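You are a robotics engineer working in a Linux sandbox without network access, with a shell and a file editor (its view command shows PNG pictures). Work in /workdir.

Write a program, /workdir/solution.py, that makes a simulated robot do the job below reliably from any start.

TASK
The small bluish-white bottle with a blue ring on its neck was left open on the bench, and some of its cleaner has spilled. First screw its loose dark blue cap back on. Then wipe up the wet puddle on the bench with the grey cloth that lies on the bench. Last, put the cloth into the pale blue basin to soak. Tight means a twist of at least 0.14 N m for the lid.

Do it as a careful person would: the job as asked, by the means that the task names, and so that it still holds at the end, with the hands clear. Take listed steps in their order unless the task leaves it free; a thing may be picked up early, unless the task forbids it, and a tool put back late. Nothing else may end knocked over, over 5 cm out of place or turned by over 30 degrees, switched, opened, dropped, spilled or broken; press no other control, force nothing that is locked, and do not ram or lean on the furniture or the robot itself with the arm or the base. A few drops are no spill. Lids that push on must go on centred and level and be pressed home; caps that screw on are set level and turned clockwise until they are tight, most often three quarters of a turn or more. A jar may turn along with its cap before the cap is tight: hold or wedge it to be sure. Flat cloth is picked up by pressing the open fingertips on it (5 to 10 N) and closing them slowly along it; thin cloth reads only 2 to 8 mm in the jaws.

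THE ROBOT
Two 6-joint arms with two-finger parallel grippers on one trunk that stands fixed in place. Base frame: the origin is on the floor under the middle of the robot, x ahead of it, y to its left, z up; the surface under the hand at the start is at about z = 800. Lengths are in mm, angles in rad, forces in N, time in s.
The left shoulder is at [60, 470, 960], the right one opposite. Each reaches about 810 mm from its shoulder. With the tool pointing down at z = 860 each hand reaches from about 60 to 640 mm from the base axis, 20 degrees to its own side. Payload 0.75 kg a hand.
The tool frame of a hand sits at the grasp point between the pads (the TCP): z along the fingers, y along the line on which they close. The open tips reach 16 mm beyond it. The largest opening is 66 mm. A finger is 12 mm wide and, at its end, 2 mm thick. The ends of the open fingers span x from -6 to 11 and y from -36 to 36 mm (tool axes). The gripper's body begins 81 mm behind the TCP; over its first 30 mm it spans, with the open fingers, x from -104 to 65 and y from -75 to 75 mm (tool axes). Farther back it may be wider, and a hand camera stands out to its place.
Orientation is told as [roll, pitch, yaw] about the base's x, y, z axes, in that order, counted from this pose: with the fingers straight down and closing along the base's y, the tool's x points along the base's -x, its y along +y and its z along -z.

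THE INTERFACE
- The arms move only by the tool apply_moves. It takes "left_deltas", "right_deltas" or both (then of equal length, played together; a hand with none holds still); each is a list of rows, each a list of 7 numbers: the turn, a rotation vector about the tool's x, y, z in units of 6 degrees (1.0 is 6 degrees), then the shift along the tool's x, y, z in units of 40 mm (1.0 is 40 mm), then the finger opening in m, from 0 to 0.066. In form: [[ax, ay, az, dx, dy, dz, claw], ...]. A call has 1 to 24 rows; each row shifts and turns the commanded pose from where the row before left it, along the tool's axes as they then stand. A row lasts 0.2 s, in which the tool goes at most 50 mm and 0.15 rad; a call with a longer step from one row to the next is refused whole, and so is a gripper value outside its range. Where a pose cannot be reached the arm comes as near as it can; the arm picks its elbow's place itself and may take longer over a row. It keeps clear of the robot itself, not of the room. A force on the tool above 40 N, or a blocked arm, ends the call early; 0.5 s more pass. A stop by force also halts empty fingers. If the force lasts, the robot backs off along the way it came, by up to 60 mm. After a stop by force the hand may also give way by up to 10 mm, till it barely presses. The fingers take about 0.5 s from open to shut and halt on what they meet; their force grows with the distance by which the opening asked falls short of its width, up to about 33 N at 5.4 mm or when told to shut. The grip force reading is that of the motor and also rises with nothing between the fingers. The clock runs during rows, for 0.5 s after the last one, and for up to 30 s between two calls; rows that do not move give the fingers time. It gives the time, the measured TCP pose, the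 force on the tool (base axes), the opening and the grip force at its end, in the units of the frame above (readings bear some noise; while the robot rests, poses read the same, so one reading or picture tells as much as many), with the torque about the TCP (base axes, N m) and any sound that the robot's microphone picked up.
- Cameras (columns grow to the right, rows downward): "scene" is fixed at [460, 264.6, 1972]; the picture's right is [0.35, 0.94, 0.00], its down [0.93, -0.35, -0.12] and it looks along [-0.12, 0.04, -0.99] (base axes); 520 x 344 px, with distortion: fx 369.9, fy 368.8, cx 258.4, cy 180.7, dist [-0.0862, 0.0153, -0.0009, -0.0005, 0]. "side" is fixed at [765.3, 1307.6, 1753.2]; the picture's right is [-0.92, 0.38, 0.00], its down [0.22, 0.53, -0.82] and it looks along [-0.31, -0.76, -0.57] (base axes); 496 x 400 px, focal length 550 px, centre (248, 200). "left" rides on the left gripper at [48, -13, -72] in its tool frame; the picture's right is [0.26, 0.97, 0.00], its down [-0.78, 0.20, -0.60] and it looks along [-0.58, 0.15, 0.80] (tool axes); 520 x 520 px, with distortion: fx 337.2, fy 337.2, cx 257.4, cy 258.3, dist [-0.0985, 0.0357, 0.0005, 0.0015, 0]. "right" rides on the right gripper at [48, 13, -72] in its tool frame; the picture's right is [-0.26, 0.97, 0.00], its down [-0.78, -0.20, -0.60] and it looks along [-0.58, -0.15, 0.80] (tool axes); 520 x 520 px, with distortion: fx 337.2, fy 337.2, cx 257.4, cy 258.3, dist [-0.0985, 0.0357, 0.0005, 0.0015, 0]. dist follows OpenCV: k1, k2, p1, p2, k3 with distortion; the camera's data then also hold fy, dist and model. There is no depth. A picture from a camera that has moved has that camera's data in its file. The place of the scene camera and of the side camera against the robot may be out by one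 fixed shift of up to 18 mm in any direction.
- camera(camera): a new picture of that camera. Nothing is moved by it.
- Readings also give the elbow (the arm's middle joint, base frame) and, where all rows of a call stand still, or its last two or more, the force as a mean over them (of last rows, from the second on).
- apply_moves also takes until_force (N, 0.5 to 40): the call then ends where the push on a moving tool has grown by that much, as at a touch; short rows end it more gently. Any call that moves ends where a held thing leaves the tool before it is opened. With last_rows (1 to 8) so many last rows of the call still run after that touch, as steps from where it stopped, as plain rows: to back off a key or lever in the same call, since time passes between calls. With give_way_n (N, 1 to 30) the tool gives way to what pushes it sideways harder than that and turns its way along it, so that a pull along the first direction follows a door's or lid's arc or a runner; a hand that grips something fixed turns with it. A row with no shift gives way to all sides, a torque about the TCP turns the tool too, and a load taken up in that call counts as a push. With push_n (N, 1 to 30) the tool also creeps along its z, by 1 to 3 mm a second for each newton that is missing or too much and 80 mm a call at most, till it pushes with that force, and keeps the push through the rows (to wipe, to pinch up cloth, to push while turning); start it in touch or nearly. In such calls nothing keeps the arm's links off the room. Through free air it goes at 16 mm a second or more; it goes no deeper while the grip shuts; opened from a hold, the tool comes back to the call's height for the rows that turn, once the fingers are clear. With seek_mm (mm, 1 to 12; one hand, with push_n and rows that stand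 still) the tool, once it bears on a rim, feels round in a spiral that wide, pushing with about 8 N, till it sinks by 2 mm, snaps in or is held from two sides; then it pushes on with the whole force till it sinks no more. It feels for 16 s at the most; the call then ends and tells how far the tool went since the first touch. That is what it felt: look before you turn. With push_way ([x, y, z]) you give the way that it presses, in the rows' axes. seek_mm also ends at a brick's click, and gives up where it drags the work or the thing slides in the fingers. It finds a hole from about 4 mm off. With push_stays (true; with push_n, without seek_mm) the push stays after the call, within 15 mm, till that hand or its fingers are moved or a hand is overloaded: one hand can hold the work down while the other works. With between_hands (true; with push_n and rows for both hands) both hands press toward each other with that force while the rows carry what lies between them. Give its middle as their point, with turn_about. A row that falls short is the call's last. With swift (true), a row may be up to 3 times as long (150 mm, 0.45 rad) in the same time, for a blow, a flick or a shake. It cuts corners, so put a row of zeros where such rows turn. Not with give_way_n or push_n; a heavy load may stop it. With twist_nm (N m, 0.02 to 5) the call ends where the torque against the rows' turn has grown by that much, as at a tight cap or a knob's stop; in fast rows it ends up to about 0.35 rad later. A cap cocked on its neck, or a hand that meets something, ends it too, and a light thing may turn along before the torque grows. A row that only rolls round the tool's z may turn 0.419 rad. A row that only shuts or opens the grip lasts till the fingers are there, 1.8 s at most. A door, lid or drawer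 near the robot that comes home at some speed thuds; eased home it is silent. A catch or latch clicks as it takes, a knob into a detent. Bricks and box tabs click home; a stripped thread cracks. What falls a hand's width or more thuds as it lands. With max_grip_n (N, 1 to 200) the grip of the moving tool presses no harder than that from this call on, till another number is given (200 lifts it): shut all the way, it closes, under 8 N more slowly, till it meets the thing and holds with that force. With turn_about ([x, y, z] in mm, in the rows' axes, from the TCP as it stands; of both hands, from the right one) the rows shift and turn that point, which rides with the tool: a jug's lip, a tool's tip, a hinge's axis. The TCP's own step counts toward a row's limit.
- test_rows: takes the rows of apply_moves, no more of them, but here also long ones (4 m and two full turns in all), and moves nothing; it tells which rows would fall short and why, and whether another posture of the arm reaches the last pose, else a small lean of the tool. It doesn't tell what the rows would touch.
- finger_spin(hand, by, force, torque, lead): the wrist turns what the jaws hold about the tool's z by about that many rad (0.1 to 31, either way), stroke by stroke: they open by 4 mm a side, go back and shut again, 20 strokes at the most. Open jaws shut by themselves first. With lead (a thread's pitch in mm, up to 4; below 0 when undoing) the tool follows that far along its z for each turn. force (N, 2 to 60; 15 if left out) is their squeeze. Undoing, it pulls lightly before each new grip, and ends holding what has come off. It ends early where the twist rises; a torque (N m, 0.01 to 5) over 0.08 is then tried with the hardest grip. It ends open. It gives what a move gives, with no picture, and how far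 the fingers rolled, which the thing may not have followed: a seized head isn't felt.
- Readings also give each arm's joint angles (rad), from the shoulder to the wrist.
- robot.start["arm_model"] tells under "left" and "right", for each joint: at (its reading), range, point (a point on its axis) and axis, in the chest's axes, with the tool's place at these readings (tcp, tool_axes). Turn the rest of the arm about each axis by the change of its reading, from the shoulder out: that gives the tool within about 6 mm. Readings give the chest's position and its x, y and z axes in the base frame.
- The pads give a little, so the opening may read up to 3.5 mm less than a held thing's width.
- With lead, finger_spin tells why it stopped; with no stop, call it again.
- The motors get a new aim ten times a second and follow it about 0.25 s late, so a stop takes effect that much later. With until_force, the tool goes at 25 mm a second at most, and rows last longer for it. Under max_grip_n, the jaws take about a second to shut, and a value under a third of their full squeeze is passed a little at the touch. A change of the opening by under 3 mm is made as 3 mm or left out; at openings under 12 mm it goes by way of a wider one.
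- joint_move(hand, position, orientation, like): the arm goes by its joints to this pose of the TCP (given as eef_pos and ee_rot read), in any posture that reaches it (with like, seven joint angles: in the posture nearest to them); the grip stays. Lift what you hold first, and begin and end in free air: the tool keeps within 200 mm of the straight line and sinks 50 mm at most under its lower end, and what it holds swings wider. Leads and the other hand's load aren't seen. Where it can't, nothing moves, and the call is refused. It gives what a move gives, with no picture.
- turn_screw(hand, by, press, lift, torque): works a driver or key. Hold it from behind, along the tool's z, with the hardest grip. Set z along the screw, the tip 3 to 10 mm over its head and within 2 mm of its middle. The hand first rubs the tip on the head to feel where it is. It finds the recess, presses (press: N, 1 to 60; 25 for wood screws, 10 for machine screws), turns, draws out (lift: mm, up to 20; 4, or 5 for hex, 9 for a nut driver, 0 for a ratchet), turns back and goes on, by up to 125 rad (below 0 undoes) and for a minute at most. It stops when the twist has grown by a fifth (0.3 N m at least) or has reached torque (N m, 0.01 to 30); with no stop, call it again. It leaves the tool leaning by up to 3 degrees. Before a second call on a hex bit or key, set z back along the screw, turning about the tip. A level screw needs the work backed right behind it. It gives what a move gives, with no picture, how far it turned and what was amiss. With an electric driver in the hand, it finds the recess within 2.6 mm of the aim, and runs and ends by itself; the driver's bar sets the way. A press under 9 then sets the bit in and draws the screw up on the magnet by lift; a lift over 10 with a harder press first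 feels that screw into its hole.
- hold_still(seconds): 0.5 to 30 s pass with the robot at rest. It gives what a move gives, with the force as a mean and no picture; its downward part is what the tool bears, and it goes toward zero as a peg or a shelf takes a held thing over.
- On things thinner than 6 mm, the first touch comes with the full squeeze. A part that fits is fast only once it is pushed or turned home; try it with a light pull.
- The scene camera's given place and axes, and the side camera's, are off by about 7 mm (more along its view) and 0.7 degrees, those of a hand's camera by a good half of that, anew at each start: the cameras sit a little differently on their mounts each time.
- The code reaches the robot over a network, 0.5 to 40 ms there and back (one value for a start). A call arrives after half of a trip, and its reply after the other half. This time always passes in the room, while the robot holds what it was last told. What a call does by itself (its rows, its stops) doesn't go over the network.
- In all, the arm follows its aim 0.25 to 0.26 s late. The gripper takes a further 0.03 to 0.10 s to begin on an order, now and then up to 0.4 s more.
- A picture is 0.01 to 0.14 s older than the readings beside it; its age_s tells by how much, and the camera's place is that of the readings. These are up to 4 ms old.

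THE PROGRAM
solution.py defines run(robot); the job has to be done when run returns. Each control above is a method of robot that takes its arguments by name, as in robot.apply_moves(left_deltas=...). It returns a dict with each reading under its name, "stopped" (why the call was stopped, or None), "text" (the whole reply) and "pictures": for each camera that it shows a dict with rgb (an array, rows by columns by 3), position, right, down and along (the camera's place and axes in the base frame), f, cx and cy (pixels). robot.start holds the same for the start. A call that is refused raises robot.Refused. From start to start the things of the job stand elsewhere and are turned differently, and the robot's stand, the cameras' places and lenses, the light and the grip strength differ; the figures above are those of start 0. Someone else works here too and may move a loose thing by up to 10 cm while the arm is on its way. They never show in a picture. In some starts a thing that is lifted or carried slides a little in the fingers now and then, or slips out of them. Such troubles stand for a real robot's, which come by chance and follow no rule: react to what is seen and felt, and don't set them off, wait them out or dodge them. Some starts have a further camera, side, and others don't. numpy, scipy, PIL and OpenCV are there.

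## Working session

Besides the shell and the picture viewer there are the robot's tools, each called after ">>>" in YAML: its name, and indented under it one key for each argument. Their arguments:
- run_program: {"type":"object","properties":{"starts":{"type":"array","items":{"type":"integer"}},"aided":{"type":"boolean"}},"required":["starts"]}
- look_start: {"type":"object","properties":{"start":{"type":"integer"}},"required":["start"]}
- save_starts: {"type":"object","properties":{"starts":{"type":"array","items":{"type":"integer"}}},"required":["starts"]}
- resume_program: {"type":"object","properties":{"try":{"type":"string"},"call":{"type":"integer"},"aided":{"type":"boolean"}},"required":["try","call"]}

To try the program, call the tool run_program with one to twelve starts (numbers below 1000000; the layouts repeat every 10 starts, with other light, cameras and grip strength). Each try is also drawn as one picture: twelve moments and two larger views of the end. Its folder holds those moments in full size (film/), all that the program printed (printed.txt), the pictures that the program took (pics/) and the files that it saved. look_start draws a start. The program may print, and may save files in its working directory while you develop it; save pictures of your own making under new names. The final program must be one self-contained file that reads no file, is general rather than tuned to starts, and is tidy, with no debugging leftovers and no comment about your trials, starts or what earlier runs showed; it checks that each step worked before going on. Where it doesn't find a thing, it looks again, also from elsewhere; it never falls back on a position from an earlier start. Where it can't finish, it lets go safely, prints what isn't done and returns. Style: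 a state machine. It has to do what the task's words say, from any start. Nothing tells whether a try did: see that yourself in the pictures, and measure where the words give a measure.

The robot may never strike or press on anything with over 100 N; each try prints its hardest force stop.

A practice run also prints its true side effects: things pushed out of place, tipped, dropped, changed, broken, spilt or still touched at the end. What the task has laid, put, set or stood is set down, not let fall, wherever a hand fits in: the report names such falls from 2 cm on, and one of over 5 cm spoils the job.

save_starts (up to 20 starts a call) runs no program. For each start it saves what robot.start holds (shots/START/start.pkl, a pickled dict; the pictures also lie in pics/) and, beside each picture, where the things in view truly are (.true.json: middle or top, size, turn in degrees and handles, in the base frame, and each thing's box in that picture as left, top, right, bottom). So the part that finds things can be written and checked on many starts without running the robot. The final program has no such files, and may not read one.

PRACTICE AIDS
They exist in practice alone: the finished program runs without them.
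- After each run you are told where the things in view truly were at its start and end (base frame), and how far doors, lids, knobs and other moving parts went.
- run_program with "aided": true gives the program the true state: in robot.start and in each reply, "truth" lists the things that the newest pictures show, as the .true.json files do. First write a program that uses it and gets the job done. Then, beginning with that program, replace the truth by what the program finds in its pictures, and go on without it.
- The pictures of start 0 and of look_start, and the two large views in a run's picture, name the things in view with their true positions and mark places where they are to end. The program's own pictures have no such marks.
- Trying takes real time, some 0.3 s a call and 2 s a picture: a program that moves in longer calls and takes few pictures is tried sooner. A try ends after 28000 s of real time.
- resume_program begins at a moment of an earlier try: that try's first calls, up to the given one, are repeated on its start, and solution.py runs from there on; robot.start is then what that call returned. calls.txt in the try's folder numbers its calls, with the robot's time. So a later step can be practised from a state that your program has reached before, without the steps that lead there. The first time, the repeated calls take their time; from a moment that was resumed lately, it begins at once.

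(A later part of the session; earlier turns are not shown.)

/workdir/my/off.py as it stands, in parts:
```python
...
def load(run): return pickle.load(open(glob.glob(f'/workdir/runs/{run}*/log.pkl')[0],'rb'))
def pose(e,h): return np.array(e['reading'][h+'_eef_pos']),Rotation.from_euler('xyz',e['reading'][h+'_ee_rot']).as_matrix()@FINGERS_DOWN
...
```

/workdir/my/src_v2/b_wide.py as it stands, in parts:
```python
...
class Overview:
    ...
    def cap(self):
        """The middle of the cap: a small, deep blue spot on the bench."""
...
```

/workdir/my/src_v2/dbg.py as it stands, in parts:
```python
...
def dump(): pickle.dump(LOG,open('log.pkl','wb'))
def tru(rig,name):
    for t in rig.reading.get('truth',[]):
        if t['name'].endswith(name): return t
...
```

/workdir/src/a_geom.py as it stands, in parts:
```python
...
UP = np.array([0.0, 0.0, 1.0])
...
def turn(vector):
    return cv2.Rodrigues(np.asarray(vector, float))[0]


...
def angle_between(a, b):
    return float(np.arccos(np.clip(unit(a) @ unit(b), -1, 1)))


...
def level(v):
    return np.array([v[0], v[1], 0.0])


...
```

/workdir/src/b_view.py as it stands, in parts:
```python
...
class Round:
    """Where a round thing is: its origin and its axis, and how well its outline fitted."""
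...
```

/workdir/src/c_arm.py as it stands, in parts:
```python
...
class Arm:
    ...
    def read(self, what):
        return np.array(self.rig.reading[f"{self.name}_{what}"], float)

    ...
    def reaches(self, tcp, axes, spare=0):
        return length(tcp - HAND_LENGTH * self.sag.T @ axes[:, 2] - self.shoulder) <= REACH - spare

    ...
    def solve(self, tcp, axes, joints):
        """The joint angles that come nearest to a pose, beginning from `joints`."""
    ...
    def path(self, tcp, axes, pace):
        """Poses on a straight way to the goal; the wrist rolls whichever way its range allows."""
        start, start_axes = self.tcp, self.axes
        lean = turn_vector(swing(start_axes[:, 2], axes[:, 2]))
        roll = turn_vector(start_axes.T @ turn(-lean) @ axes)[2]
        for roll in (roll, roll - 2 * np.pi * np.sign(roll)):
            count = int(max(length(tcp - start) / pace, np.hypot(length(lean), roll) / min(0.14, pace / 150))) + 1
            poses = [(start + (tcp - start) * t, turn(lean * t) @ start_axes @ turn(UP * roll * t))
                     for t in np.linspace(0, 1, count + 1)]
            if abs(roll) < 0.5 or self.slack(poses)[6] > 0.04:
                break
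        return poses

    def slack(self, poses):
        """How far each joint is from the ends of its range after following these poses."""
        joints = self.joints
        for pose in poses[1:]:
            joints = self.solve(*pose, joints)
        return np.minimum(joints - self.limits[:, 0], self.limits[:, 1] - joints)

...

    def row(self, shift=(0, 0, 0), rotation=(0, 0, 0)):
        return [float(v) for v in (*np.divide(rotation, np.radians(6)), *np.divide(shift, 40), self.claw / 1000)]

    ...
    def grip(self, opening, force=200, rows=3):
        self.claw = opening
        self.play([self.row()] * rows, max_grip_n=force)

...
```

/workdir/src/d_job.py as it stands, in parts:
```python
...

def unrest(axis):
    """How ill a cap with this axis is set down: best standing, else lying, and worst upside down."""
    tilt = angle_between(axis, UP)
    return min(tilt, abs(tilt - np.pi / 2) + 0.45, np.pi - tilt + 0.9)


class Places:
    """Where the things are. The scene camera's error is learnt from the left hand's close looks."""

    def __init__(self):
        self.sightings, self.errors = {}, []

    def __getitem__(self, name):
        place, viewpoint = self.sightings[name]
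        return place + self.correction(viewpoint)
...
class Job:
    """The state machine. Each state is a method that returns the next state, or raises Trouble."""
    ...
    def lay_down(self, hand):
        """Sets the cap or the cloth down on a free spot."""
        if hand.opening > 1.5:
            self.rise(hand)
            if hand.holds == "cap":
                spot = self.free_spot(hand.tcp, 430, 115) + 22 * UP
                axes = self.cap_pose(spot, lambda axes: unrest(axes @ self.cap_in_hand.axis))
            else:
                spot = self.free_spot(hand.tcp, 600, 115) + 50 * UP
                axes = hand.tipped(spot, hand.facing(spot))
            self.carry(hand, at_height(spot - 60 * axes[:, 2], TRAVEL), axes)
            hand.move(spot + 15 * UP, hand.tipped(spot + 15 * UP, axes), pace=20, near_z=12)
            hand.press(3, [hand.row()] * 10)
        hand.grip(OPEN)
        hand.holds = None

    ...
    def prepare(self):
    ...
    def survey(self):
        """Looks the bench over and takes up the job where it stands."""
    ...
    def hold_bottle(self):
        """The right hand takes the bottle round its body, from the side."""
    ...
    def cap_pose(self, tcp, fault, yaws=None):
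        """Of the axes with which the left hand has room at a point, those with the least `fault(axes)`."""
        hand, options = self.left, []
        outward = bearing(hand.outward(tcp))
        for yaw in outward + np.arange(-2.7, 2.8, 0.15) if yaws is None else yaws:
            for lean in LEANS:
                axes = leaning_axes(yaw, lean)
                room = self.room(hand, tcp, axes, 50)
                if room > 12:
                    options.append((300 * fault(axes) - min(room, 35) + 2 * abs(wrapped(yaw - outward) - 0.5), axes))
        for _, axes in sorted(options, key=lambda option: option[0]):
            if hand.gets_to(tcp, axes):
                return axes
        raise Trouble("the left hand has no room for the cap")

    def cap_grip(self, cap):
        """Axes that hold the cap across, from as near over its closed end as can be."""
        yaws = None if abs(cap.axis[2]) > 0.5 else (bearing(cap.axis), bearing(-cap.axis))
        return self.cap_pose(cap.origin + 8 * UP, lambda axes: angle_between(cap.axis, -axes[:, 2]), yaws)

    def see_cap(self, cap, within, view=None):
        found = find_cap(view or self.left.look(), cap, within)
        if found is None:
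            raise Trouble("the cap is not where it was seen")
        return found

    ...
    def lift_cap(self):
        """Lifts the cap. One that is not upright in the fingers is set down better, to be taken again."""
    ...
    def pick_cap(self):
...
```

```bash
cd /workdir && cat > my/j.py <<'E'
exec(open('/workdir/my/off.py').read())
L=load(sys.argv[1]); lo,hi=int(sys.argv[2]),int(sys.argv[3]); h=sys.argv[4] if len(sys.argv)>4 else 'left'
for i in range(lo,min(hi,len(L))+1):
    e=L[i-1]; r=e['reading']; t,R=pose(e,h)
    s=''
    if h+'_deltas' in e['args']:
        q,Q=pose(L[i-2],h)
        for w in e['args'][h+'_deltas']: q=q+Q@np.array(w[3:6])*40; Q=Q@turn(np.array(w[:3])*np.radians(6))
        s=f'ask {q} z{np.round(Q[:,2]*100)}'
    print(i,e['control'][:5],t,'z',np.round(R[:,2]*100),'j',' '.join('%.2f'%x for x in r[h+'_joint angles']),'F',np.array(r[h+'_ft_force']),'op',r[h+'_opening'],s,(r['stopped'] or '')[:60])
E
python3 my/j.py 020_start19 29 35; python3 my/j.py 020_start15 29 51; python3 my/j.py 018_start15 64 75;  python3 - <<'E'
import pickle
L=pickle.load(open('/workdir/runs/020_start19/log.pkl','rb')); print(L[-1]['reading']['text'])
E
```

```text
29 apply [353.6 176.1 890.6] z [  -7.    0. -100.] j 0.76 0.34 0.00 1.69 0.05 1.17 0.39 F [-1.   2.2 -9.5] op 26.7 ask [357.6 172.6 908.8] z[  -4.   -3. -100.] 
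30 apply [ 352.8  176.  1044.8] z [  -7.    0. -100.] j 0.76 0.23 0.00 1.33 0.05 1.64 0.41 F [-0.5  1.1 -9.3] op 26.7 ask [ 353.6  176.1 1045. ] z[  -7.    0. -100.] 
31 apply [ 319.6  211.2 1053.9] z [ 51. -55. -66.] j 0.76 -0.44 0.00 2.25 0.10 0.48 -0.06 F [ 8.6 -9.   4.3] op 26.7 ask [ 318.1  211.9 1045. ] z[ 50. -55. -67.] 
32 apply [334.2 191.8 954.2] z [ 52. -57. -64.] j 0.77 -0.20 0.00 2.42 0.88 0.06 -0.87 F [2.6 1.3 3. ] op 26.7 ask [350. 180. 840.] z[ 50. -55. -67.] 
33 apply [334.7 191.5 950.7] z [ 52. -57. -64.] j 0.77 -0.18 0.00 2.43 1.04 0.06 -1.02 F [4.5 1.9 2.9] op 26.7 ask [350. 180. 840.] z[ 50. -55. -67.] 
34 apply [335.9 191.2 946. ] z [ 52. -56. -64.] j 0.77 -0.17 0.00 2.43 1.36 0.05 -1.35 F [2.2 0.3 0.4] op 26.7 ask [350. 180. 840.] z[ 50. -55. -67.] 
35 apply [336.  191.1 942.7] z [ 51. -56. -65.] j 0.77 -0.16 0.00 2.43 1.46 0.05 -1.44 F [0.  0.8 0.6] op 26.7 ask [350. 180. 840.] z[ 50. -55. -67.] 
29 apply [312.4 176.4 821.5] z [  -3.    4. -100.] j 0.86 0.39 0.00 1.89 -0.01 0.91 0.16 F [ 4.1 -2.   7. ] op 50.1 ask [312.3 176.3 822. ] z[  -2.    4. -100.] 
30 apply [312.3 176.7 820.7] z [  -2.    4. -100.] j 0.86 0.39 0.00 1.90 -0.01 0.90 0.16 F [ 8.5 -6.6 10.5] op 26.1 ask [312.4 176.4 821.5] z[  -3.    4. -100.] 
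31 apply [307.8 181.  892.9] z [  -5.    7. -100.] j 0.87 0.26 0.00 1.81 -0.01 1.16 0.16 F [-0.2  1.2 -8.7] op 26.1 ask [312.4 176.6 910.7] z[  -2.    4. -100.] 
32 apply [ 307.5  180.7 1046.3] z [  -5.    7. -100.] j 0.87 0.13 0.00 1.46 -0.01 1.64 0.16 F [-0.3 -0.5 -9.3] op 26.1 ask [ 307.8  181.  1045. ] z[  -5.    7. -100.] 
33 apply [ 259.2  253.7 1052.7] z [ 50. -54. -67.] j 0.83 -0.71 0.00 2.41 0.00 0.61 -0.01 F [ 7.9 -7.7  5.8] op 26.1 ask [ 259.5  253.2 1045. ] z[ 49. -53. -69.] 
34 apply [290.6 220.  843.9] z [ 50. -54. -68.] j 0.83 0.06 0.00 2.68 0.00 -0.41 -0.01 F [-4.2  5.7  7.5] op 26.1 ask [290. 220. 840.] z[ 49. -53. -69.] 
35 apply [292.4 219.6 828.6] z [ 50. -53. -68.] j 0.83 0.14 0.00 2.68 0.01 -0.49 -0.02 F [-3.2  3.4  9.8] op 26.1 ask [290.6 220.  843.9] z[ 50. -54. -68.] 
36 apply [292.1 219.2 828.5] z [ 50. -53. -68.] j 0.83 0.14 0.00 2.68 0.01 -0.49 -0.02 F [ 0.   1.8 -0.1] op 66.0 ask [292.4 219.6 828.6] z[ 50. -53. -68.] 
37 apply [246.7 268.9 884.4] z [ 50. -53. -69.] j 0.82 -0.36 0.00 2.86 0.01 -0.17 -0.03 F [10.1 -9.7 -9.9] op 66.0 ask [245.8 269.5 887.1] z[ 50. -53. -68.] 
38 apply [ 243.3  270.1 1037.7] z [ 49. -52. -70.] j 0.84 -0.78 0.00 2.48 -0.02 0.65 0.01 F [ 4.3 -1.6 -9.2] op 66.0 ask [ 246.7  268.9 1045. ] z[ 50. -53. -69.] 
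39 apply [ 244.   270.2 1110.2] z [ 50. -52. -69.] j 0.84 -0.79 0.00 2.24 -0.02 0.88 0.02 F [ 2.   1.5 -8.4] op 66.0 ask [ 243.3  270.1 1110. ] z[ 49. -52. -70.] 
40 joint [ 248.6  470.  1146.5] z [  -0.    0. -100.] j 0.00 -0.51 0.00 1.76 -0.00 1.90 -0.00 F [ -8.1  -0.7 -12.3] op 66.0  
41 camer [ 248.6  470.  1146.5] z [  -0.    0. -100.] j 0.00 -0.51 0.00 1.76 -0.00 1.90 -0.00 F [ -8.1  -0.7 -12.3] op 66.0  
42 apply [ 293.1  225.1 1075.3] z [  -0.    1. -100.] j 0.81 -0.06 0.00 1.59 -0.01 1.62 -0.58 F [-10.3  11.1  -7.2] op 66.0 ask [ 293.2  222.8 1075. ] z[  -0.    0. -100.] 
43 camer [ 293.1  225.1 1075.3] z [  -0.    1. -100.] j 0.81 -0.06 0.00 1.59 -0.01 1.62 -0.58 F [-10.3  11.1  -7.2] op 66.0  
44 camer [ 293.1  225.1 1075.3] z [  -0.    1. -100.] j 0.81 -0.06 0.00 1.59 -0.01 1.62 -0.58 F [-10.3  11.1  -7.2] op 66.0  
45 apply [ 254.   268.6 1042.6] z [ 44. -46. -77.] j 0.80 -0.69 0.00 2.37 0.01 0.77 -0.01 F [ 7.9 -5.7  6.3] op 66.0 ask [ 249.4  270.9 1045. ] z[ 45. -46. -76.] 
46 apply [248.6 269.1 903.5] z [ 46. -48. -75.] j 0.84 -0.45 0.00 2.77 -0.25 0.10 0.28 F [-1.3 -1.9  8.3] op 66.0 ask [248.4 271.9 896.6] z[ 45. -46. -76.] 
47 camer [248.6 269.1 903.5] z [ 46. -48. -75.] j 0.84 -0.45 0.00 2.77 -0.25 0.10 0.28 F [-1.3 -1.9  8.3] op 66.0  
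48 apply [252.3 265.7 889.9] z [ 46. -48. -75.] j 0.82 -0.37 0.00 2.77 -0.43 0.03 0.44 F [-5.4  1.4  6. ] op 66.0 ask [277.  239.4 843.7] z[ 45. -46. -76.] 
49 apply [252.8 265.3 887.2] z [ 45. -47. -76.] j 0.82 -0.36 0.00 2.77 -0.46 0.02 0.47 F [-7.2  3.7  5.5] op 66.0 ask [277.  239.4 843.7] z[ 45. -46. -76.] 
50 apply [253.6 265.6 886. ] z [ 45. -47. -76.] j 0.82 -0.35 0.00 2.77 -0.47 0.01 0.48 F [-7.8  7.7 -1.1] op 66.0 ask [277.  239.4 843.7] z[ 45. -46. -76.] 
51 apply [253.7 265.8 885.8] z [ 45. -47. -76.] j 0.82 -0.35 0.00 2.77 -0.48 0.02 0.49 F [-7.3  8.2 -0.5] op 66.0 ask [277.  239.4 843.7] z[ 45. -46. -76.] 
64 camer [ 253.1  469.8 1145.6] z [  -2.    0. -100.] j 0.00 -0.49 0.00 1.75 -0.00 1.90 -0.00 F [ 5.7 -0.4  3.6] op 66.0  
65 apply [ 442.7   47.  1065. ] z [ 31. -33. -89.] j 0.84 0.44 0.00 1.01 -0.01 1.22 0.01 F [-13.7  15.7  -7.4] op 66.0 ask [ 444.9   40.2 1065. ] z[ 31. -35. -88.] 
66 apply [474.3   7.3 986.4] z [ 32. -35. -88.] j 0.84 0.64 0.00 0.94 -0.01 1.07 -0.00 F [-16.3  19.6  -5.6] op 66.0 ask [471.5  10.4 985. ] z[ 31. -35. -88.] 
67 apply [474.4   6.3 941.7] z [ 32. -36. -88.] j 0.84 0.65 0.00 1.07 -0.00 0.92 -0.01 F [ 3.9 -2.9  6.2] op 66.0 ask [471.5  10.4 936.7] z[ 31. -35. -88.] 
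68 camer [474.4   6.3 941.7] z [ 32. -36. -88.] j 0.84 0.65 0.00 1.07 -0.00 0.92 -0.01 F [ 3.9 -2.9  6.2] op 66.0  
69 apply [498.4 -23.1 841.4] z [ 30. -35. -89.] j 0.84 0.93 0.00 0.88 0.00 0.85 -0.01 F [-18.5  20.7   2.6] op 66.0 ask [502.9 -24.7 848.5] z[ 31. -35. -88.] 
70 apply [512.8 -37.1 835.2] z [ 32. -36. -88.] j 0.84 1.04 0.00 0.70 0.00 0.91 0.00 F [-23.2  25.2   0.3] op 66.0 ask [512.4 -35.2 834. ] z[ 31. -35. -88.] 
71 apply [516.3 -40.8 825.9] z [ 33. -37. -87.] j 0.84 1.06 0.00 0.70 0.00 0.86 0.00 F [-0.7  0.8 10. ] op 65.9 ask [512.8 -37.1 835.2] z[ 32. -36. -88.] 
72 apply [521.6 -38.7 824. ] z [ 34. -38. -86.] j 0.83 1.06 0.00 0.70 -0.00 0.84 -0.00 F [ 3.1 -1.3 11.8] op 16.9 ask [516.3 -40.8 825.9] z[ 33. -37. -87.] 
73 apply [486.9  -2.3 858.2] z [ 30. -33. -89.] j 0.84 0.82 0.00 1.04 0.00 0.82 -0.00 F [ 18.8 -19.5  -5. ] op 16.0 ask [490.8  -4.9 901.5] z[ 34. -38. -86.] 
74 apply [488.4  -3.6 899.9] z [ 34. -37. -86.] j 0.84 0.74 0.00 1.06 0.00 0.81 -0.00 F [ 19.9 -22.9  -0.9] op 16.0 ask [490.8  -4.9 901.5] z[ 34. -38. -86.] 
75 apply [ 487.5   -2.  1042.7] z [ 38. -42. -83.] j 0.84 0.64 0.00 0.79 0.00 1.11 0.00 F [ -0.7   2.7 -10.6] op 15.9 ask [ 488.4   -3.6 1045. ] z[ 38. -42. -82.] 
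t: 45.0
left_eef_pos: [336.0, 191.1, 942.7]
left_ee_rot: [-0.07, -0.864, -0.74]
left_ft_force: [0.0, 0.8, 0.6]
left_ft_torque: [-0.13, 0.2, -0.38]
left_opening: 26.7
left_grasp_force: 17.4
left_joint angles: [0.766, -0.159, 0.0, 2.431, 1.456, 0.049, -1.44]
left_elbow: [68.1, 462.1, 1266.0]
left hand out of reach, approached as far as the arm can: row 1 (row 1: the arm can't take that pose from this posture; short by 15.0 mm and 0.0 rad)
right_eef_pos: [334.1, 19.3, 891.2]
right_ee_rot: [0.304, -1.405, 0.763]
right_ft_force: [-0.3, -1.8, 4.1]
right_ft_torque: [-0.13, 0.09, 0.01]
right_opening: 55.5
right_grasp_force: 13.7
right_joint angles: [1.054, 0.567, 0.0, 2.042, -0.021, -0.88, 0.059]
right_elbow: [163.8, -286.1, 1180.9]
left joints allow a turn about the tool's z of: [1.745, -5.061]
chest position: [-0.1, 0.2, 959.9]
chest axes: [[1.0, 0.0, 0.0], [0.0, 1.0, 0.0], [0.0, 0.0, 1.0]]
```

View /workdir/runs/020_start15/film.png

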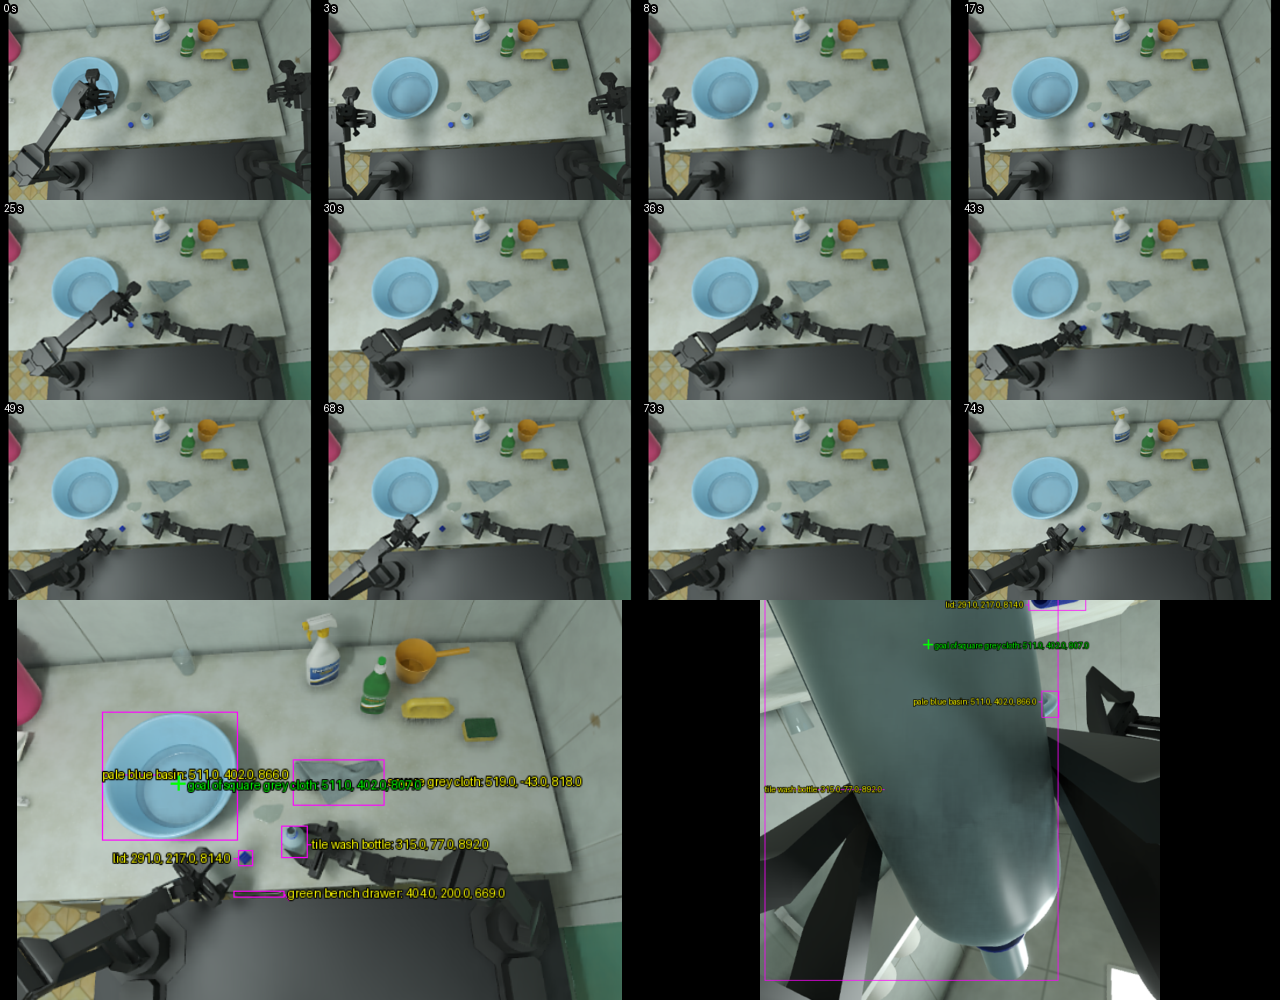

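```bash
cd /workdir && cat > my/ed.py <<'E'
def sub(p,*pairs):
    s=open(p).read()
    for a,b in pairs:
        assert s.count(a)==1,(p,a,s.count(a))
        s=s.replace(a,b)
    open(p,'w').write(s)
def between(p,a,b,new):
    s=open(p).read(); i=s.index(a); j=s.index(b,i); open(p,'w').write(s[:i]+new+s[j:])
J='src/d_job.py'; A='src/c_arm.py'; V='src/b_view.py'; W='src/b_wide.py'; G='src/a_geom.py'
E
python3 - <<'E'
exec(open('my/ed.py').read())
sub(A,("self.slack(poses)[6] > 0.04:","abs(self.follow(poses)[-1, 6]) < self.limits[6, 1] - 0.04:"))
between(A,"    def slack(self","    def row(self",'''    def follow(self, poses):
        """The joint angles along a path."""
        joints = [self.joints]
        for pose in poses[1:]:
            joints.append(self.solve(*pose, joints[-1]))
        return np.array(joints)

    def gets_to(self, tcp, axes):
        """Whether a pose is in reach on a way that keeps the wrist bent and within its range."""
        if not self.reaches(tcp, axes):
            return False
        wrist = self.follow(self.path(tcp, axes, 40))[:, 4:]
        return wrist[:, 1].min() > 0.3 and (np.abs(wrist[-1]) < self.limits[4:, 1] - 0.15).all()

''')
between(J,"def unrest(axis)","class Places:","")
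sub(J,("lambda axes: unrest(axes @ self.cap_in_hand.axis))","lambda axes: self.unrest(spot, axes @ self.cap_in_hand.axis))"),
("np.arange(-2.7, 2.8, 0.15) if yaws","np.arange(-2.7, 2.8, 0.2) if yaws"),
("    def see_cap(self",'''    def unrest(self, tcp, axis):
        """How ill a cap with this axis is set down: best standing, else lying ready for a good grip."""
        tilt = angle_between(axis, UP)
        if abs(tilt - np.pi / 2) > 0.3:
            return tilt if tilt < 0.45 else 3 + min(tilt, np.pi - tilt)
        lying = Round(tcp - 8 * UP, level(axis))
        return abs(tilt - np.pi / 2) + angle_between(lying.axis, -self.cap_grip(lying)[:, 2])

    def see_cap(self'''))
E
cat my/wrap.py > my/f1.py; cat >> my/f1.py <<'E'
def run(robot):
    job=Job(robot)
    try:
        job.prepare(); job.survey(); job.hold_bottle(); job.survey()
        hand=job.left; cg=job.cap_grip; gc=job.grip_cap
        # the program is told that the cap is the other way round, so it turns it upside down itself
        job.cap_grip=lambda cap: cg(Round(cap.origin,-cap.axis)) if FLIP else cg(cap)
        for k in range(4):
            FLIP=k==0
            job.pick_cap(); FLIP=False
            if k==0: job.cap_in_hand.axis=-job.cap_in_hand.axis
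            print('in hand',job.cap_in_hand.axis*100)
            if job.lift_cap()==job.seat_cap: break
            job.survey(); print(tru(job.rig,'lid'))
    except Trouble as t: print('TROUBLE',t)
    finally: dump()
E
sh mk.sh my/f1.py
```

```text
(no output)
```

>>> run_program:
  starts: [19,15,12,7]
  aided: true

```text
start 19: the program ran to its end; ended at 59 s after 45 calls; force stops 0; side effects: tile wash is still touched; picture: runs/021_start19/film.png
truly, at the start (base frame, mm): tile wash bottle middle [328.0, 17.0, 891.0], turned 3.0 degrees; square grey cloth middle [569.0, -43.0, 818.0], its own corners [[597.0, 30.0, 803.0], [528.0, -51.0, 803.0], [582.0, -192.0, 803.0], [483.0, -22.0, 804.0]], 33% lying open; pale blue basin middle [464.0, 461.0, 866.0], turned 179.0 degrees; lid middle [360.0, 170.0, 814.0], turned -90.0 degrees
truly, at the end (base frame, mm): tile wash bottle middle [330.0, 18.0, 891.0], turned 3.0 degrees; square grey cloth middle [569.0, -43.0, 818.0], its own corners [[597.0, 30.0, 803.0], [528.0, -51.0, 803.0], [582.0, -192.0, 803.0], [483.0, -22.0, 804.0]], 33% lying open; pale blue basin middle [464.0, 461.0, 866.0], turned 179.0 degrees; lid middle [329.0, 184.0, 814.0], turned -146.0 degrees
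truly, parts that move: yellow bench drawer slides from 0 (shut) to 330 (open) mm: 0 at the start, 0 to 0 on the way, 0 at the end; green bench drawer slides from 0 (shut) to 330 (open) mm: 0 at the start, 0 to 0 on the way, 0 at the end
array([-0.4, -0.5]), {'ring': 0.99, 'body': 0.97, 'all': 0.98})
  [13] find_bottle (array([333.3,  16.6, 959. ]), array([-0.3, -0.5]), {'ring': 0.98, 'body': 0.95, 'all': 0.95})
  true ([329.0, 17.0, 891.0], 0, 3.0) ([360.0, 170.0, 814.0], 0, -90.0) ([569.0, -43.0, 818.0], None, None)
== survey t=17.5 call=16
  seen basin [461.2 462.9] bottle [320.  15.] cap [353.7 173. ] cloth [559.4 -47.5] puddle [466.6 152.1]
== pick_cap t=17.5 call=17
  [19] find_bottle (array([327.8,   8.1, 959.6]), array([2.2, 1.4]), {'ring': 0.99, 'body': 0.95, 'mouth': 0.81, 'all': 0.92})
  [20] find_cap (array([356.1, 166.6, 808.2]), array([0.5, 7.3]), {'body': 0.99, 'all': 0.99})
  [24] find_cap (array([360.6, 185.1, 807.1]), array([0.6, 1.4]), {'body': 0.97, 'all': 0.97})
  [27] find_cap (array([363.2, 183.7, 811.7]), array([0.4, 1.2]), {'body': 0.96, 'all': 0.96})
  true ([330.0, 18.0, 892.0], 0, 3.0) ([361.0, 170.0, 814.0], 0, -91.0) ([569.0, -43.0, 818.0], None, None)
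in hand [68.2 -0.  73.2]
== lift_cap t=37.7 call=31
== lay_down t=41.1 call=33
  true ([330.0, 18.0, 892.0], 0, 3.0) ([329.0, 184.0, 814.0], 180, -146.0) ([569.0, -43.0, 818.0], None, None)
  [39] apply_moves: ['left hand out of reach, approached as far as the arm can: row 6 (row 6: joint 5 at its end (1 is at the shoulder); short by 21.0 mm and 0.0 rad)']
  [40] apply_moves: ['left hand out of reach, approached as far as the arm can: row 1 (row 1: joint 5 at its end (1 is at the shoulder); short by 11.0 mm and 0.0 rad)']
  [41] apply_moves: ['left hand out of reach, approached as far as the arm can: row 1 (row 1: joint 5 at its end (1 is at the shoulder); short by 9.0 mm and 0.0 rad)']
  [42] apply_moves: ['left hand out of reach, approached as far as the arm can: row 1 (row 1: joint 5 at its end (1 is at the shoulder); short by 11.0 mm and 0.017 rad)']
  [43] apply_moves: ['left hand out of reach, approached as far as the arm can: row 1 (row 1: joint 5 at its end (1 is at the shoulder); short by 24.0 mm and 0.035 rad)']
  [44] apply_moves: ['left hand out of reach, approached as far as the arm can: row 1 (row 1: joint 5 at its end (1 is at the shoulder); short by 23.0 mm and 0.017 rad)']
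  [45] apply_moves: ['left hand out of reach, approached as far as the arm can: row 1 (row 1: joint 5 at its end (1 is at the shoulder); short by 19.0 mm and 0.017 rad)']
  true ([330.0, 18.0, 891.0], 0, 3.0) ([329.0, 184.0, 814.0], 180, -146.0) ([569.0, -43.0, 818.0], None, None)
TROUBLE the left hand does not reach its goal

start 15: the program ran to its end; ended at 82 s after 62 calls; force stops 0; side effects: tile wash is still touched; tile wash/cap is still touched; picture: runs/021_start15/film.png
truly, at the start (base frame, mm): tile wash bottle middle [314.0, 76.0, 891.0], turned 118.0 degrees; square grey cloth middle [519.0, -43.0, 818.0], its own corners [[547.0, 30.0, 803.0], [478.0, -51.0, 803.0], [532.0, -192.0, 803.0], [433.0, -22.0, 804.0]], 33% lying open; pale blue basin middle [511.0, 402.0, 866.0], turned -91.0 degrees; lid middle [310.0, 170.0, 814.0], turned -90.0 degrees
truly, at the end (base frame, mm): tile wash bottle middle [316.0, 77.0, 891.0], turned 119.0 degrees; square grey cloth middle [519.0, -43.0, 818.0], its own corners [[547.0, 30.0, 803.0], [478.0, -51.0, 803.0], [532.0, -192.0, 803.0], [433.0, -22.0, 804.0]], 33% lying open; pale blue basin middle [511.0, 402.0, 866.0], turned -91.0 degrees; lid middle [252.0, 210.0, 1038.0], turned 90.0 degrees; green bench drawer middle [404.0, 200.0, 669.0], slid to 0.0 (shut 0.0, open 330.0)
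truly, parts that move: green bench drawer slides from 0 (shut) to 330 (open) mm: 0 at the start, 0 to 0 on the way, 0 at the end; yellow bench drawer slides from 0 (shut) to 330 (open) mm: 0 at the start, 0 to 0 on the way, 0 at the end
== prepare t=0.0 call=0
== survey t=2.6 call=4
  seen basin [493.9 388.1] bottle [300.   67.5] cap [297.9 160.9] cloth [500.2 -54.3] puddle [409.  138.7]
== hold_bottle t=2.6 call=5
  [8] find_bottle (array([317.9,  70.6, 960.2]), array([ 1.7, -0.1]), {'ring': 1.0, 'body': 0.92, 'all': 0.94})
  [11] find_bottle (array([315.7,  71.3, 961.6]), array([-0.3, -0.5]), {'ring': 1.0, 'body': 0.94, 'all': 0.95})
  [13] find_bottle (array([315.4,  71.8, 959.6]), array([-0.1, -0.3]), {'ring': 0.97, 'body': 0.91, 'all': 0.92})
  true ([315.0, 76.0, 892.0], 0, 118.0) ([310.0, 170.0, 814.0], 0, -90.0) ([519.0, -43.0, 818.0], None, None)
== survey t=17.4 call=16
  seen basin [493.8 388. ] bottle [300.   67.5] cap [297.8 161.1] cloth [500.2 -54.5] puddle [409.  138.7]
== pick_cap t=17.4 call=17
  [19] find_bottle (array([314.9,  85.5, 950.2]), array([ 1.2, -2.1]), {'ring': 0.99, 'body': 0.96, 'mouth': 0.87, 'all': 0.94})
  [20] find_cap (array([313. , 175.5, 808.4]), array([-1.8,  5.7]), {'body': 0.99, 'all': 0.99})
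  [24] find_cap (array([323.8, 175.3, 817.1]), array([-2.4,  0.6]), {'body': 0.98, 'all': 0.98})
  [27] find_cap (array([321. , 174.7, 816.6]), array([-1.9,  0.7]), {'body': 0.95, 'all': 0.95})
  true ([316.0, 76.0, 892.0], 0, 118.0) ([311.0, 171.0, 814.0], 0, -90.0) ([519.0, -43.0, 818.0], None, None)
in hand [68.2 -0.  73.2]
== lift_cap t=39.2 call=34
== lay_down t=42.6 call=36
  true None None None
  true None None None
== survey t=61.3 call=44
  seen basin [514.1 401.5] bottle [317.5  81. ]* cap [262.3 210.2] cloth [520.5 -40.4] puddle [429.3 152.2] [17.5 13.5] [23.2 13.7]
None
== pick_cap t=61.3 call=45
  [47] find_bottle (array([315.2,  84. , 946.4]), array([ 1.5, -2.6]), {'ring': 0.99, 'body': 0.9, 'mouth': 0.96, 'all': 0.92})
  [48] find_cap (array([259.7, 207.4, 815.4]), array([-2. ,  7.7]), {'body': 0.98, 'all': 0.98})
  [51] find_cap (array([262.5, 207.7, 810.8]), array([-12.9,   8.8]), {'body': 0.94, 'all': 0.94})
  [53] find_cap (array([258.1, 211. , 814.8]), array([-0.8,  1.2]), {'body': 0.95, 'all': 0.95})
  true ([316.0, 77.0, 891.0], 0, 119.0) ([255.0, 204.0, 814.0], 180, 90.0) ([519.0, -43.0, 818.0], None, None)
in hand [   0.    0. -100.]
== lift_cap t=79.0 call=60
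  true ([316.0, 77.0, 891.0], 0, 119.0) ([252.0, 210.0, 1038.0], 178, 90.0) ([519.0, -43.0, 818.0], None, None)

start 12: the program ran to its end; ended at 58 s after 44 calls; force stops 0; side effects: tile wash is still touched; picture: runs/021_start12/film.png
truly, at the start (base frame, mm): tile wash bottle middle [300.0, 9.0, 891.0], turned -25.0 degrees; square grey cloth middle [519.0, -93.0, 818.0], its own corners [[547.0, -20.0, 803.0], [478.0, -101.0, 803.0], [532.0, -242.0, 803.0], [433.0, -72.0, 804.0]], 33% lying open; pale blue basin middle [441.0, 473.0, 866.0], turned -114.0 degrees; lid middle [310.0, 120.0, 814.0], turned -90.0 degrees
truly, at the end (base frame, mm): tile wash bottle middle [301.0, 11.0, 892.0], turned -25.0 degrees; square grey cloth middle [519.0, -93.0, 818.0], its own corners [[547.0, -20.0, 803.0], [478.0, -101.0, 803.0], [532.0, -242.0, 803.0], [433.0, -72.0, 804.0]], 33% lying open; pale blue basin middle [441.0, 473.0, 866.0], turned -114.0 degrees; lid middle [343.0, 145.0, 814.0], turned -118.0 degrees
== prepare t=0.0 call=0
== survey t=2.8 call=4
  seen basin [421.4 478.7] bottle [287.5  20. ] cap [295.8 130.9] cloth [500.  -77.8] puddle [406.  112.8]
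== hold_bottle t=2.8 call=5
  [9] find_bottle (array([292.6,   7.8, 968.5]), array([ 1.2, -2.4]), {'ring': 1.0, 'body': 0.94, 'all': 0.95})
  [12] find_bottle (array([291.4,   9.8, 964.7]), array([-0. ,  0.3]), {'ring': 0.99, 'body': 0.94, 'all': 0.95})
  [14] find_bottle (array([291.4,   9.7, 964.4]), array([ 0. , -0.1]), {'ring': 0.98, 'body': 0.93, 'all': 0.94})
  true ([300.0, 10.0, 892.0], 0, -25.0) ([310.0, 120.0, 814.0], 0, -90.0) ([519.0, -93.0, 818.0], None, None)
== survey t=19.1 call=18
  seen basin [421.1 478.9] bottle [287.5  20. ] cap [295.8 130.9] cloth [500.3 -78.1] puddle [406.  112.8]
== pick_cap t=19.1 call=19
  [21] find_bottle (array([317.3,   4.5, 951.7]), array([-2.9, -0.8]), {'ring': 0.97, 'body': 0.95, 'mouth': 0.68, 'all': 0.9})
  [22] find_cap (array([313.1, 108.5, 798.4]), array([-0.4, 12. ]), {'body': 0.98, 'all': 0.98})
  [26] find_cap (array([290.5, 102.7, 809.7]), array([3.9, 4.5]), {'body': 0.97, 'all': 0.97})
  [29] find_cap (array([291.8, 108.5, 808.1]), array([5.2, 4. ]), {'body': 0.97, 'all': 0.97})
  true ([301.0, 11.0, 892.0], 0, -25.0) ([309.0, 117.0, 814.0], 1, -90.0) ([519.0, -93.0, 818.0], None, None)
in hand [68.2 -0.  73.2]
== lift_cap t=37.9 call=32
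== lay_down t=41.3 call=34
  true ([301.0, 11.0, 892.0], 0, -25.0) ([343.0, 145.0, 814.0], 180, -118.0) ([519.0, -93.0, 818.0], None, None)
  [41] apply_moves: ['left hand out of reach, approached as far as the arm can: row 2 (row 2: joint 5 at its end (1 is at the shoulder); short by 25.0 mm and 0.0 rad)']
  [42] apply_moves: ['left hand out of reach, approached as far as the arm can: row 1 (row 1: joint 5 at its end (1 is at the shoulder); short by 21.0 mm and 0.0 rad)']
  [43] apply_moves: ['left hand out of reach, approached as far as the arm can: row 1 (row 1: joint 5 at its end (1 is at the shoulder); short by 20.0 mm and 0.017 rad)']
  [44] apply_moves: ['left hand out of reach, approached as far as the arm can: row 1 (row 1: joint 5 at its end (1 is at the shoulder); short by 19.0 mm and 0.017 rad)']
  true ([301.0, 11.0, 892.0], 0, -25.0) ([343.0, 145.0, 814.0], 180, -118.0) ([519.0, -93.0, 818.0], None, None)
TROUBLE the left hand does not reach its goal

start 7: the program ran to its end; ended at 62 s after 48 calls; force stops 0; side effects: tile wash is still touched; picture: runs/021_start7/film.png
truly, at the start (base frame, mm): tile wash bottle middle [381.0, -53.0, 891.0], turned -21.0 degrees; square grey cloth middle [519.0, -93.0, 818.0], its own corners [[547.0, -20.0, 803.0], [478.0, -101.0, 803.0], [532.0, -243.0, 803.0], [433.0, -72.0, 804.0]], 33% lying open; pale blue basin middle [426.0, 436.0, 866.0], turned -175.0 degrees; lid middle [310.0, 120.0, 814.0], turned -90.0 degrees
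truly, at the end (base frame, mm): tile wash bottle middle [383.0, -52.0, 892.0], turned -21.0 degrees; square grey cloth middle [519.0, -93.0, 818.0], its own corners [[547.0, -20.0, 803.0], [478.0, -101.0, 803.0], [532.0, -243.0, 803.0], [433.0, -72.0, 804.0]], 33% lying open; pale blue basin middle [426.0, 436.0, 866.0], turned -175.0 degrees; lid middle [285.0, 179.0, 814.0], turned -118.0 degrees; washing-up liquid middle [750.0, -230.0, 912.0], turned -100.0 degrees; green spout cap middle [750.0, -230.0, 1031.0], turned -100.0 degrees
5] cap [303.3 111.2] cloth [ 510.9 -102.9] puddle [417.1  92.2]
== pick_cap t=19.0 call=17
  [19] find_bottle (array([378.1, -48.5, 951.3]), array([4.9, 0.6]), {'ring': 0.99, 'body': 0.9, 'mouth': 0.99, 'all': 0.93})
  [20] find_cap (array([310.7, 123.8, 809.5]), array([-5.1,  5.6]), {'body': 0.99, 'all': 0.99})
  [24] find_cap (array([326.9, 141.4, 813. ]), array([-2.5,  0.8]), {'body': 0.98, 'all': 0.98})
  [27] find_cap (array([327.9, 136.1, 814.9]), array([-2.7,  0.9]), {'body': 0.97, 'all': 0.97})
  true ([383.0, -53.0, 892.0], 0, -21.0) ([312.0, 123.0, 814.0], 0, -89.0) ([519.0, -93.0, 818.0], None, None)
in hand [68.2 -0.  73.2]
== lift_cap t=39.5 call=33
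== lay_down t=42.9 call=35
  [36] apply_moves: ['left hand out of reach, approached as far as the arm can: row 10 (row 10: joint 5 at its end (1 is at the shoulder); short by 5.0 mm and 0.105 rad)']
  true ([383.0, -52.0, 892.0], 0, -21.0) ([285.0, 179.0, 814.0], 90, -118.0) ([519.0, -93.0, 818.0], None, None)
  [41] apply_moves: ['left hand out of reach, approached as far as the arm can: row 6 (row 6: joint 5 at its end (1 is at the shoulder); short by 9.0 mm and 0.0 rad)']
  [42] apply_moves: ['left hand out of reach, approached as far as the arm can: row 1 (row 1: joint 5 at its end (1 is at the shoulder); short by 13.0 mm and 0.017 rad)']
  [43] apply_moves: ['left hand out of reach, approached as far as the arm can: row 1 (row 1: joint 5 at its end (1 is at the shoulder); short by 10.0 mm and 0.0 rad)']
  [44] apply_moves: ['left hand out of reach, approached as far as the arm can: row 1 (row 1: joint 5 at its end (1 is at the shoulder); short by 8.0 mm and 0.0 rad)']
  [45] apply_moves: ['left hand out of reach, approached as far as the arm can: row 1 (row 1: joint 5 at its end (1 is at the shoulder); short by 11.0 mm and 0.0 rad)']
  [46] apply_moves: ['left hand out of reach, approached as far as the arm can: row 1 (row 1: joint 5 at its end (1 is at the shoulder); short by 24.0 mm and 0.017 rad)']
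  [47] apply_moves: ['left hand out of reach, approached as far as the arm can: row 1 (row 1: joint 5 at its end (1 is at the shoulder); short by 21.0 mm and 0.017 rad)']
  [48] apply_moves: ['left hand out of reach, approached as far as the arm can: row 1 (row 1: joint 5 at its end (1 is at the shoulder); short by 18.0 mm and 0.017 rad)']
  true ([383.0, -52.0, 892.0], 0, -21.0) ([285.0, 179.0, 814.0], 90, -118.0) ([519.0, -93.0, 818.0], None, None)
TROUBLE the left hand does not reach its goal
```

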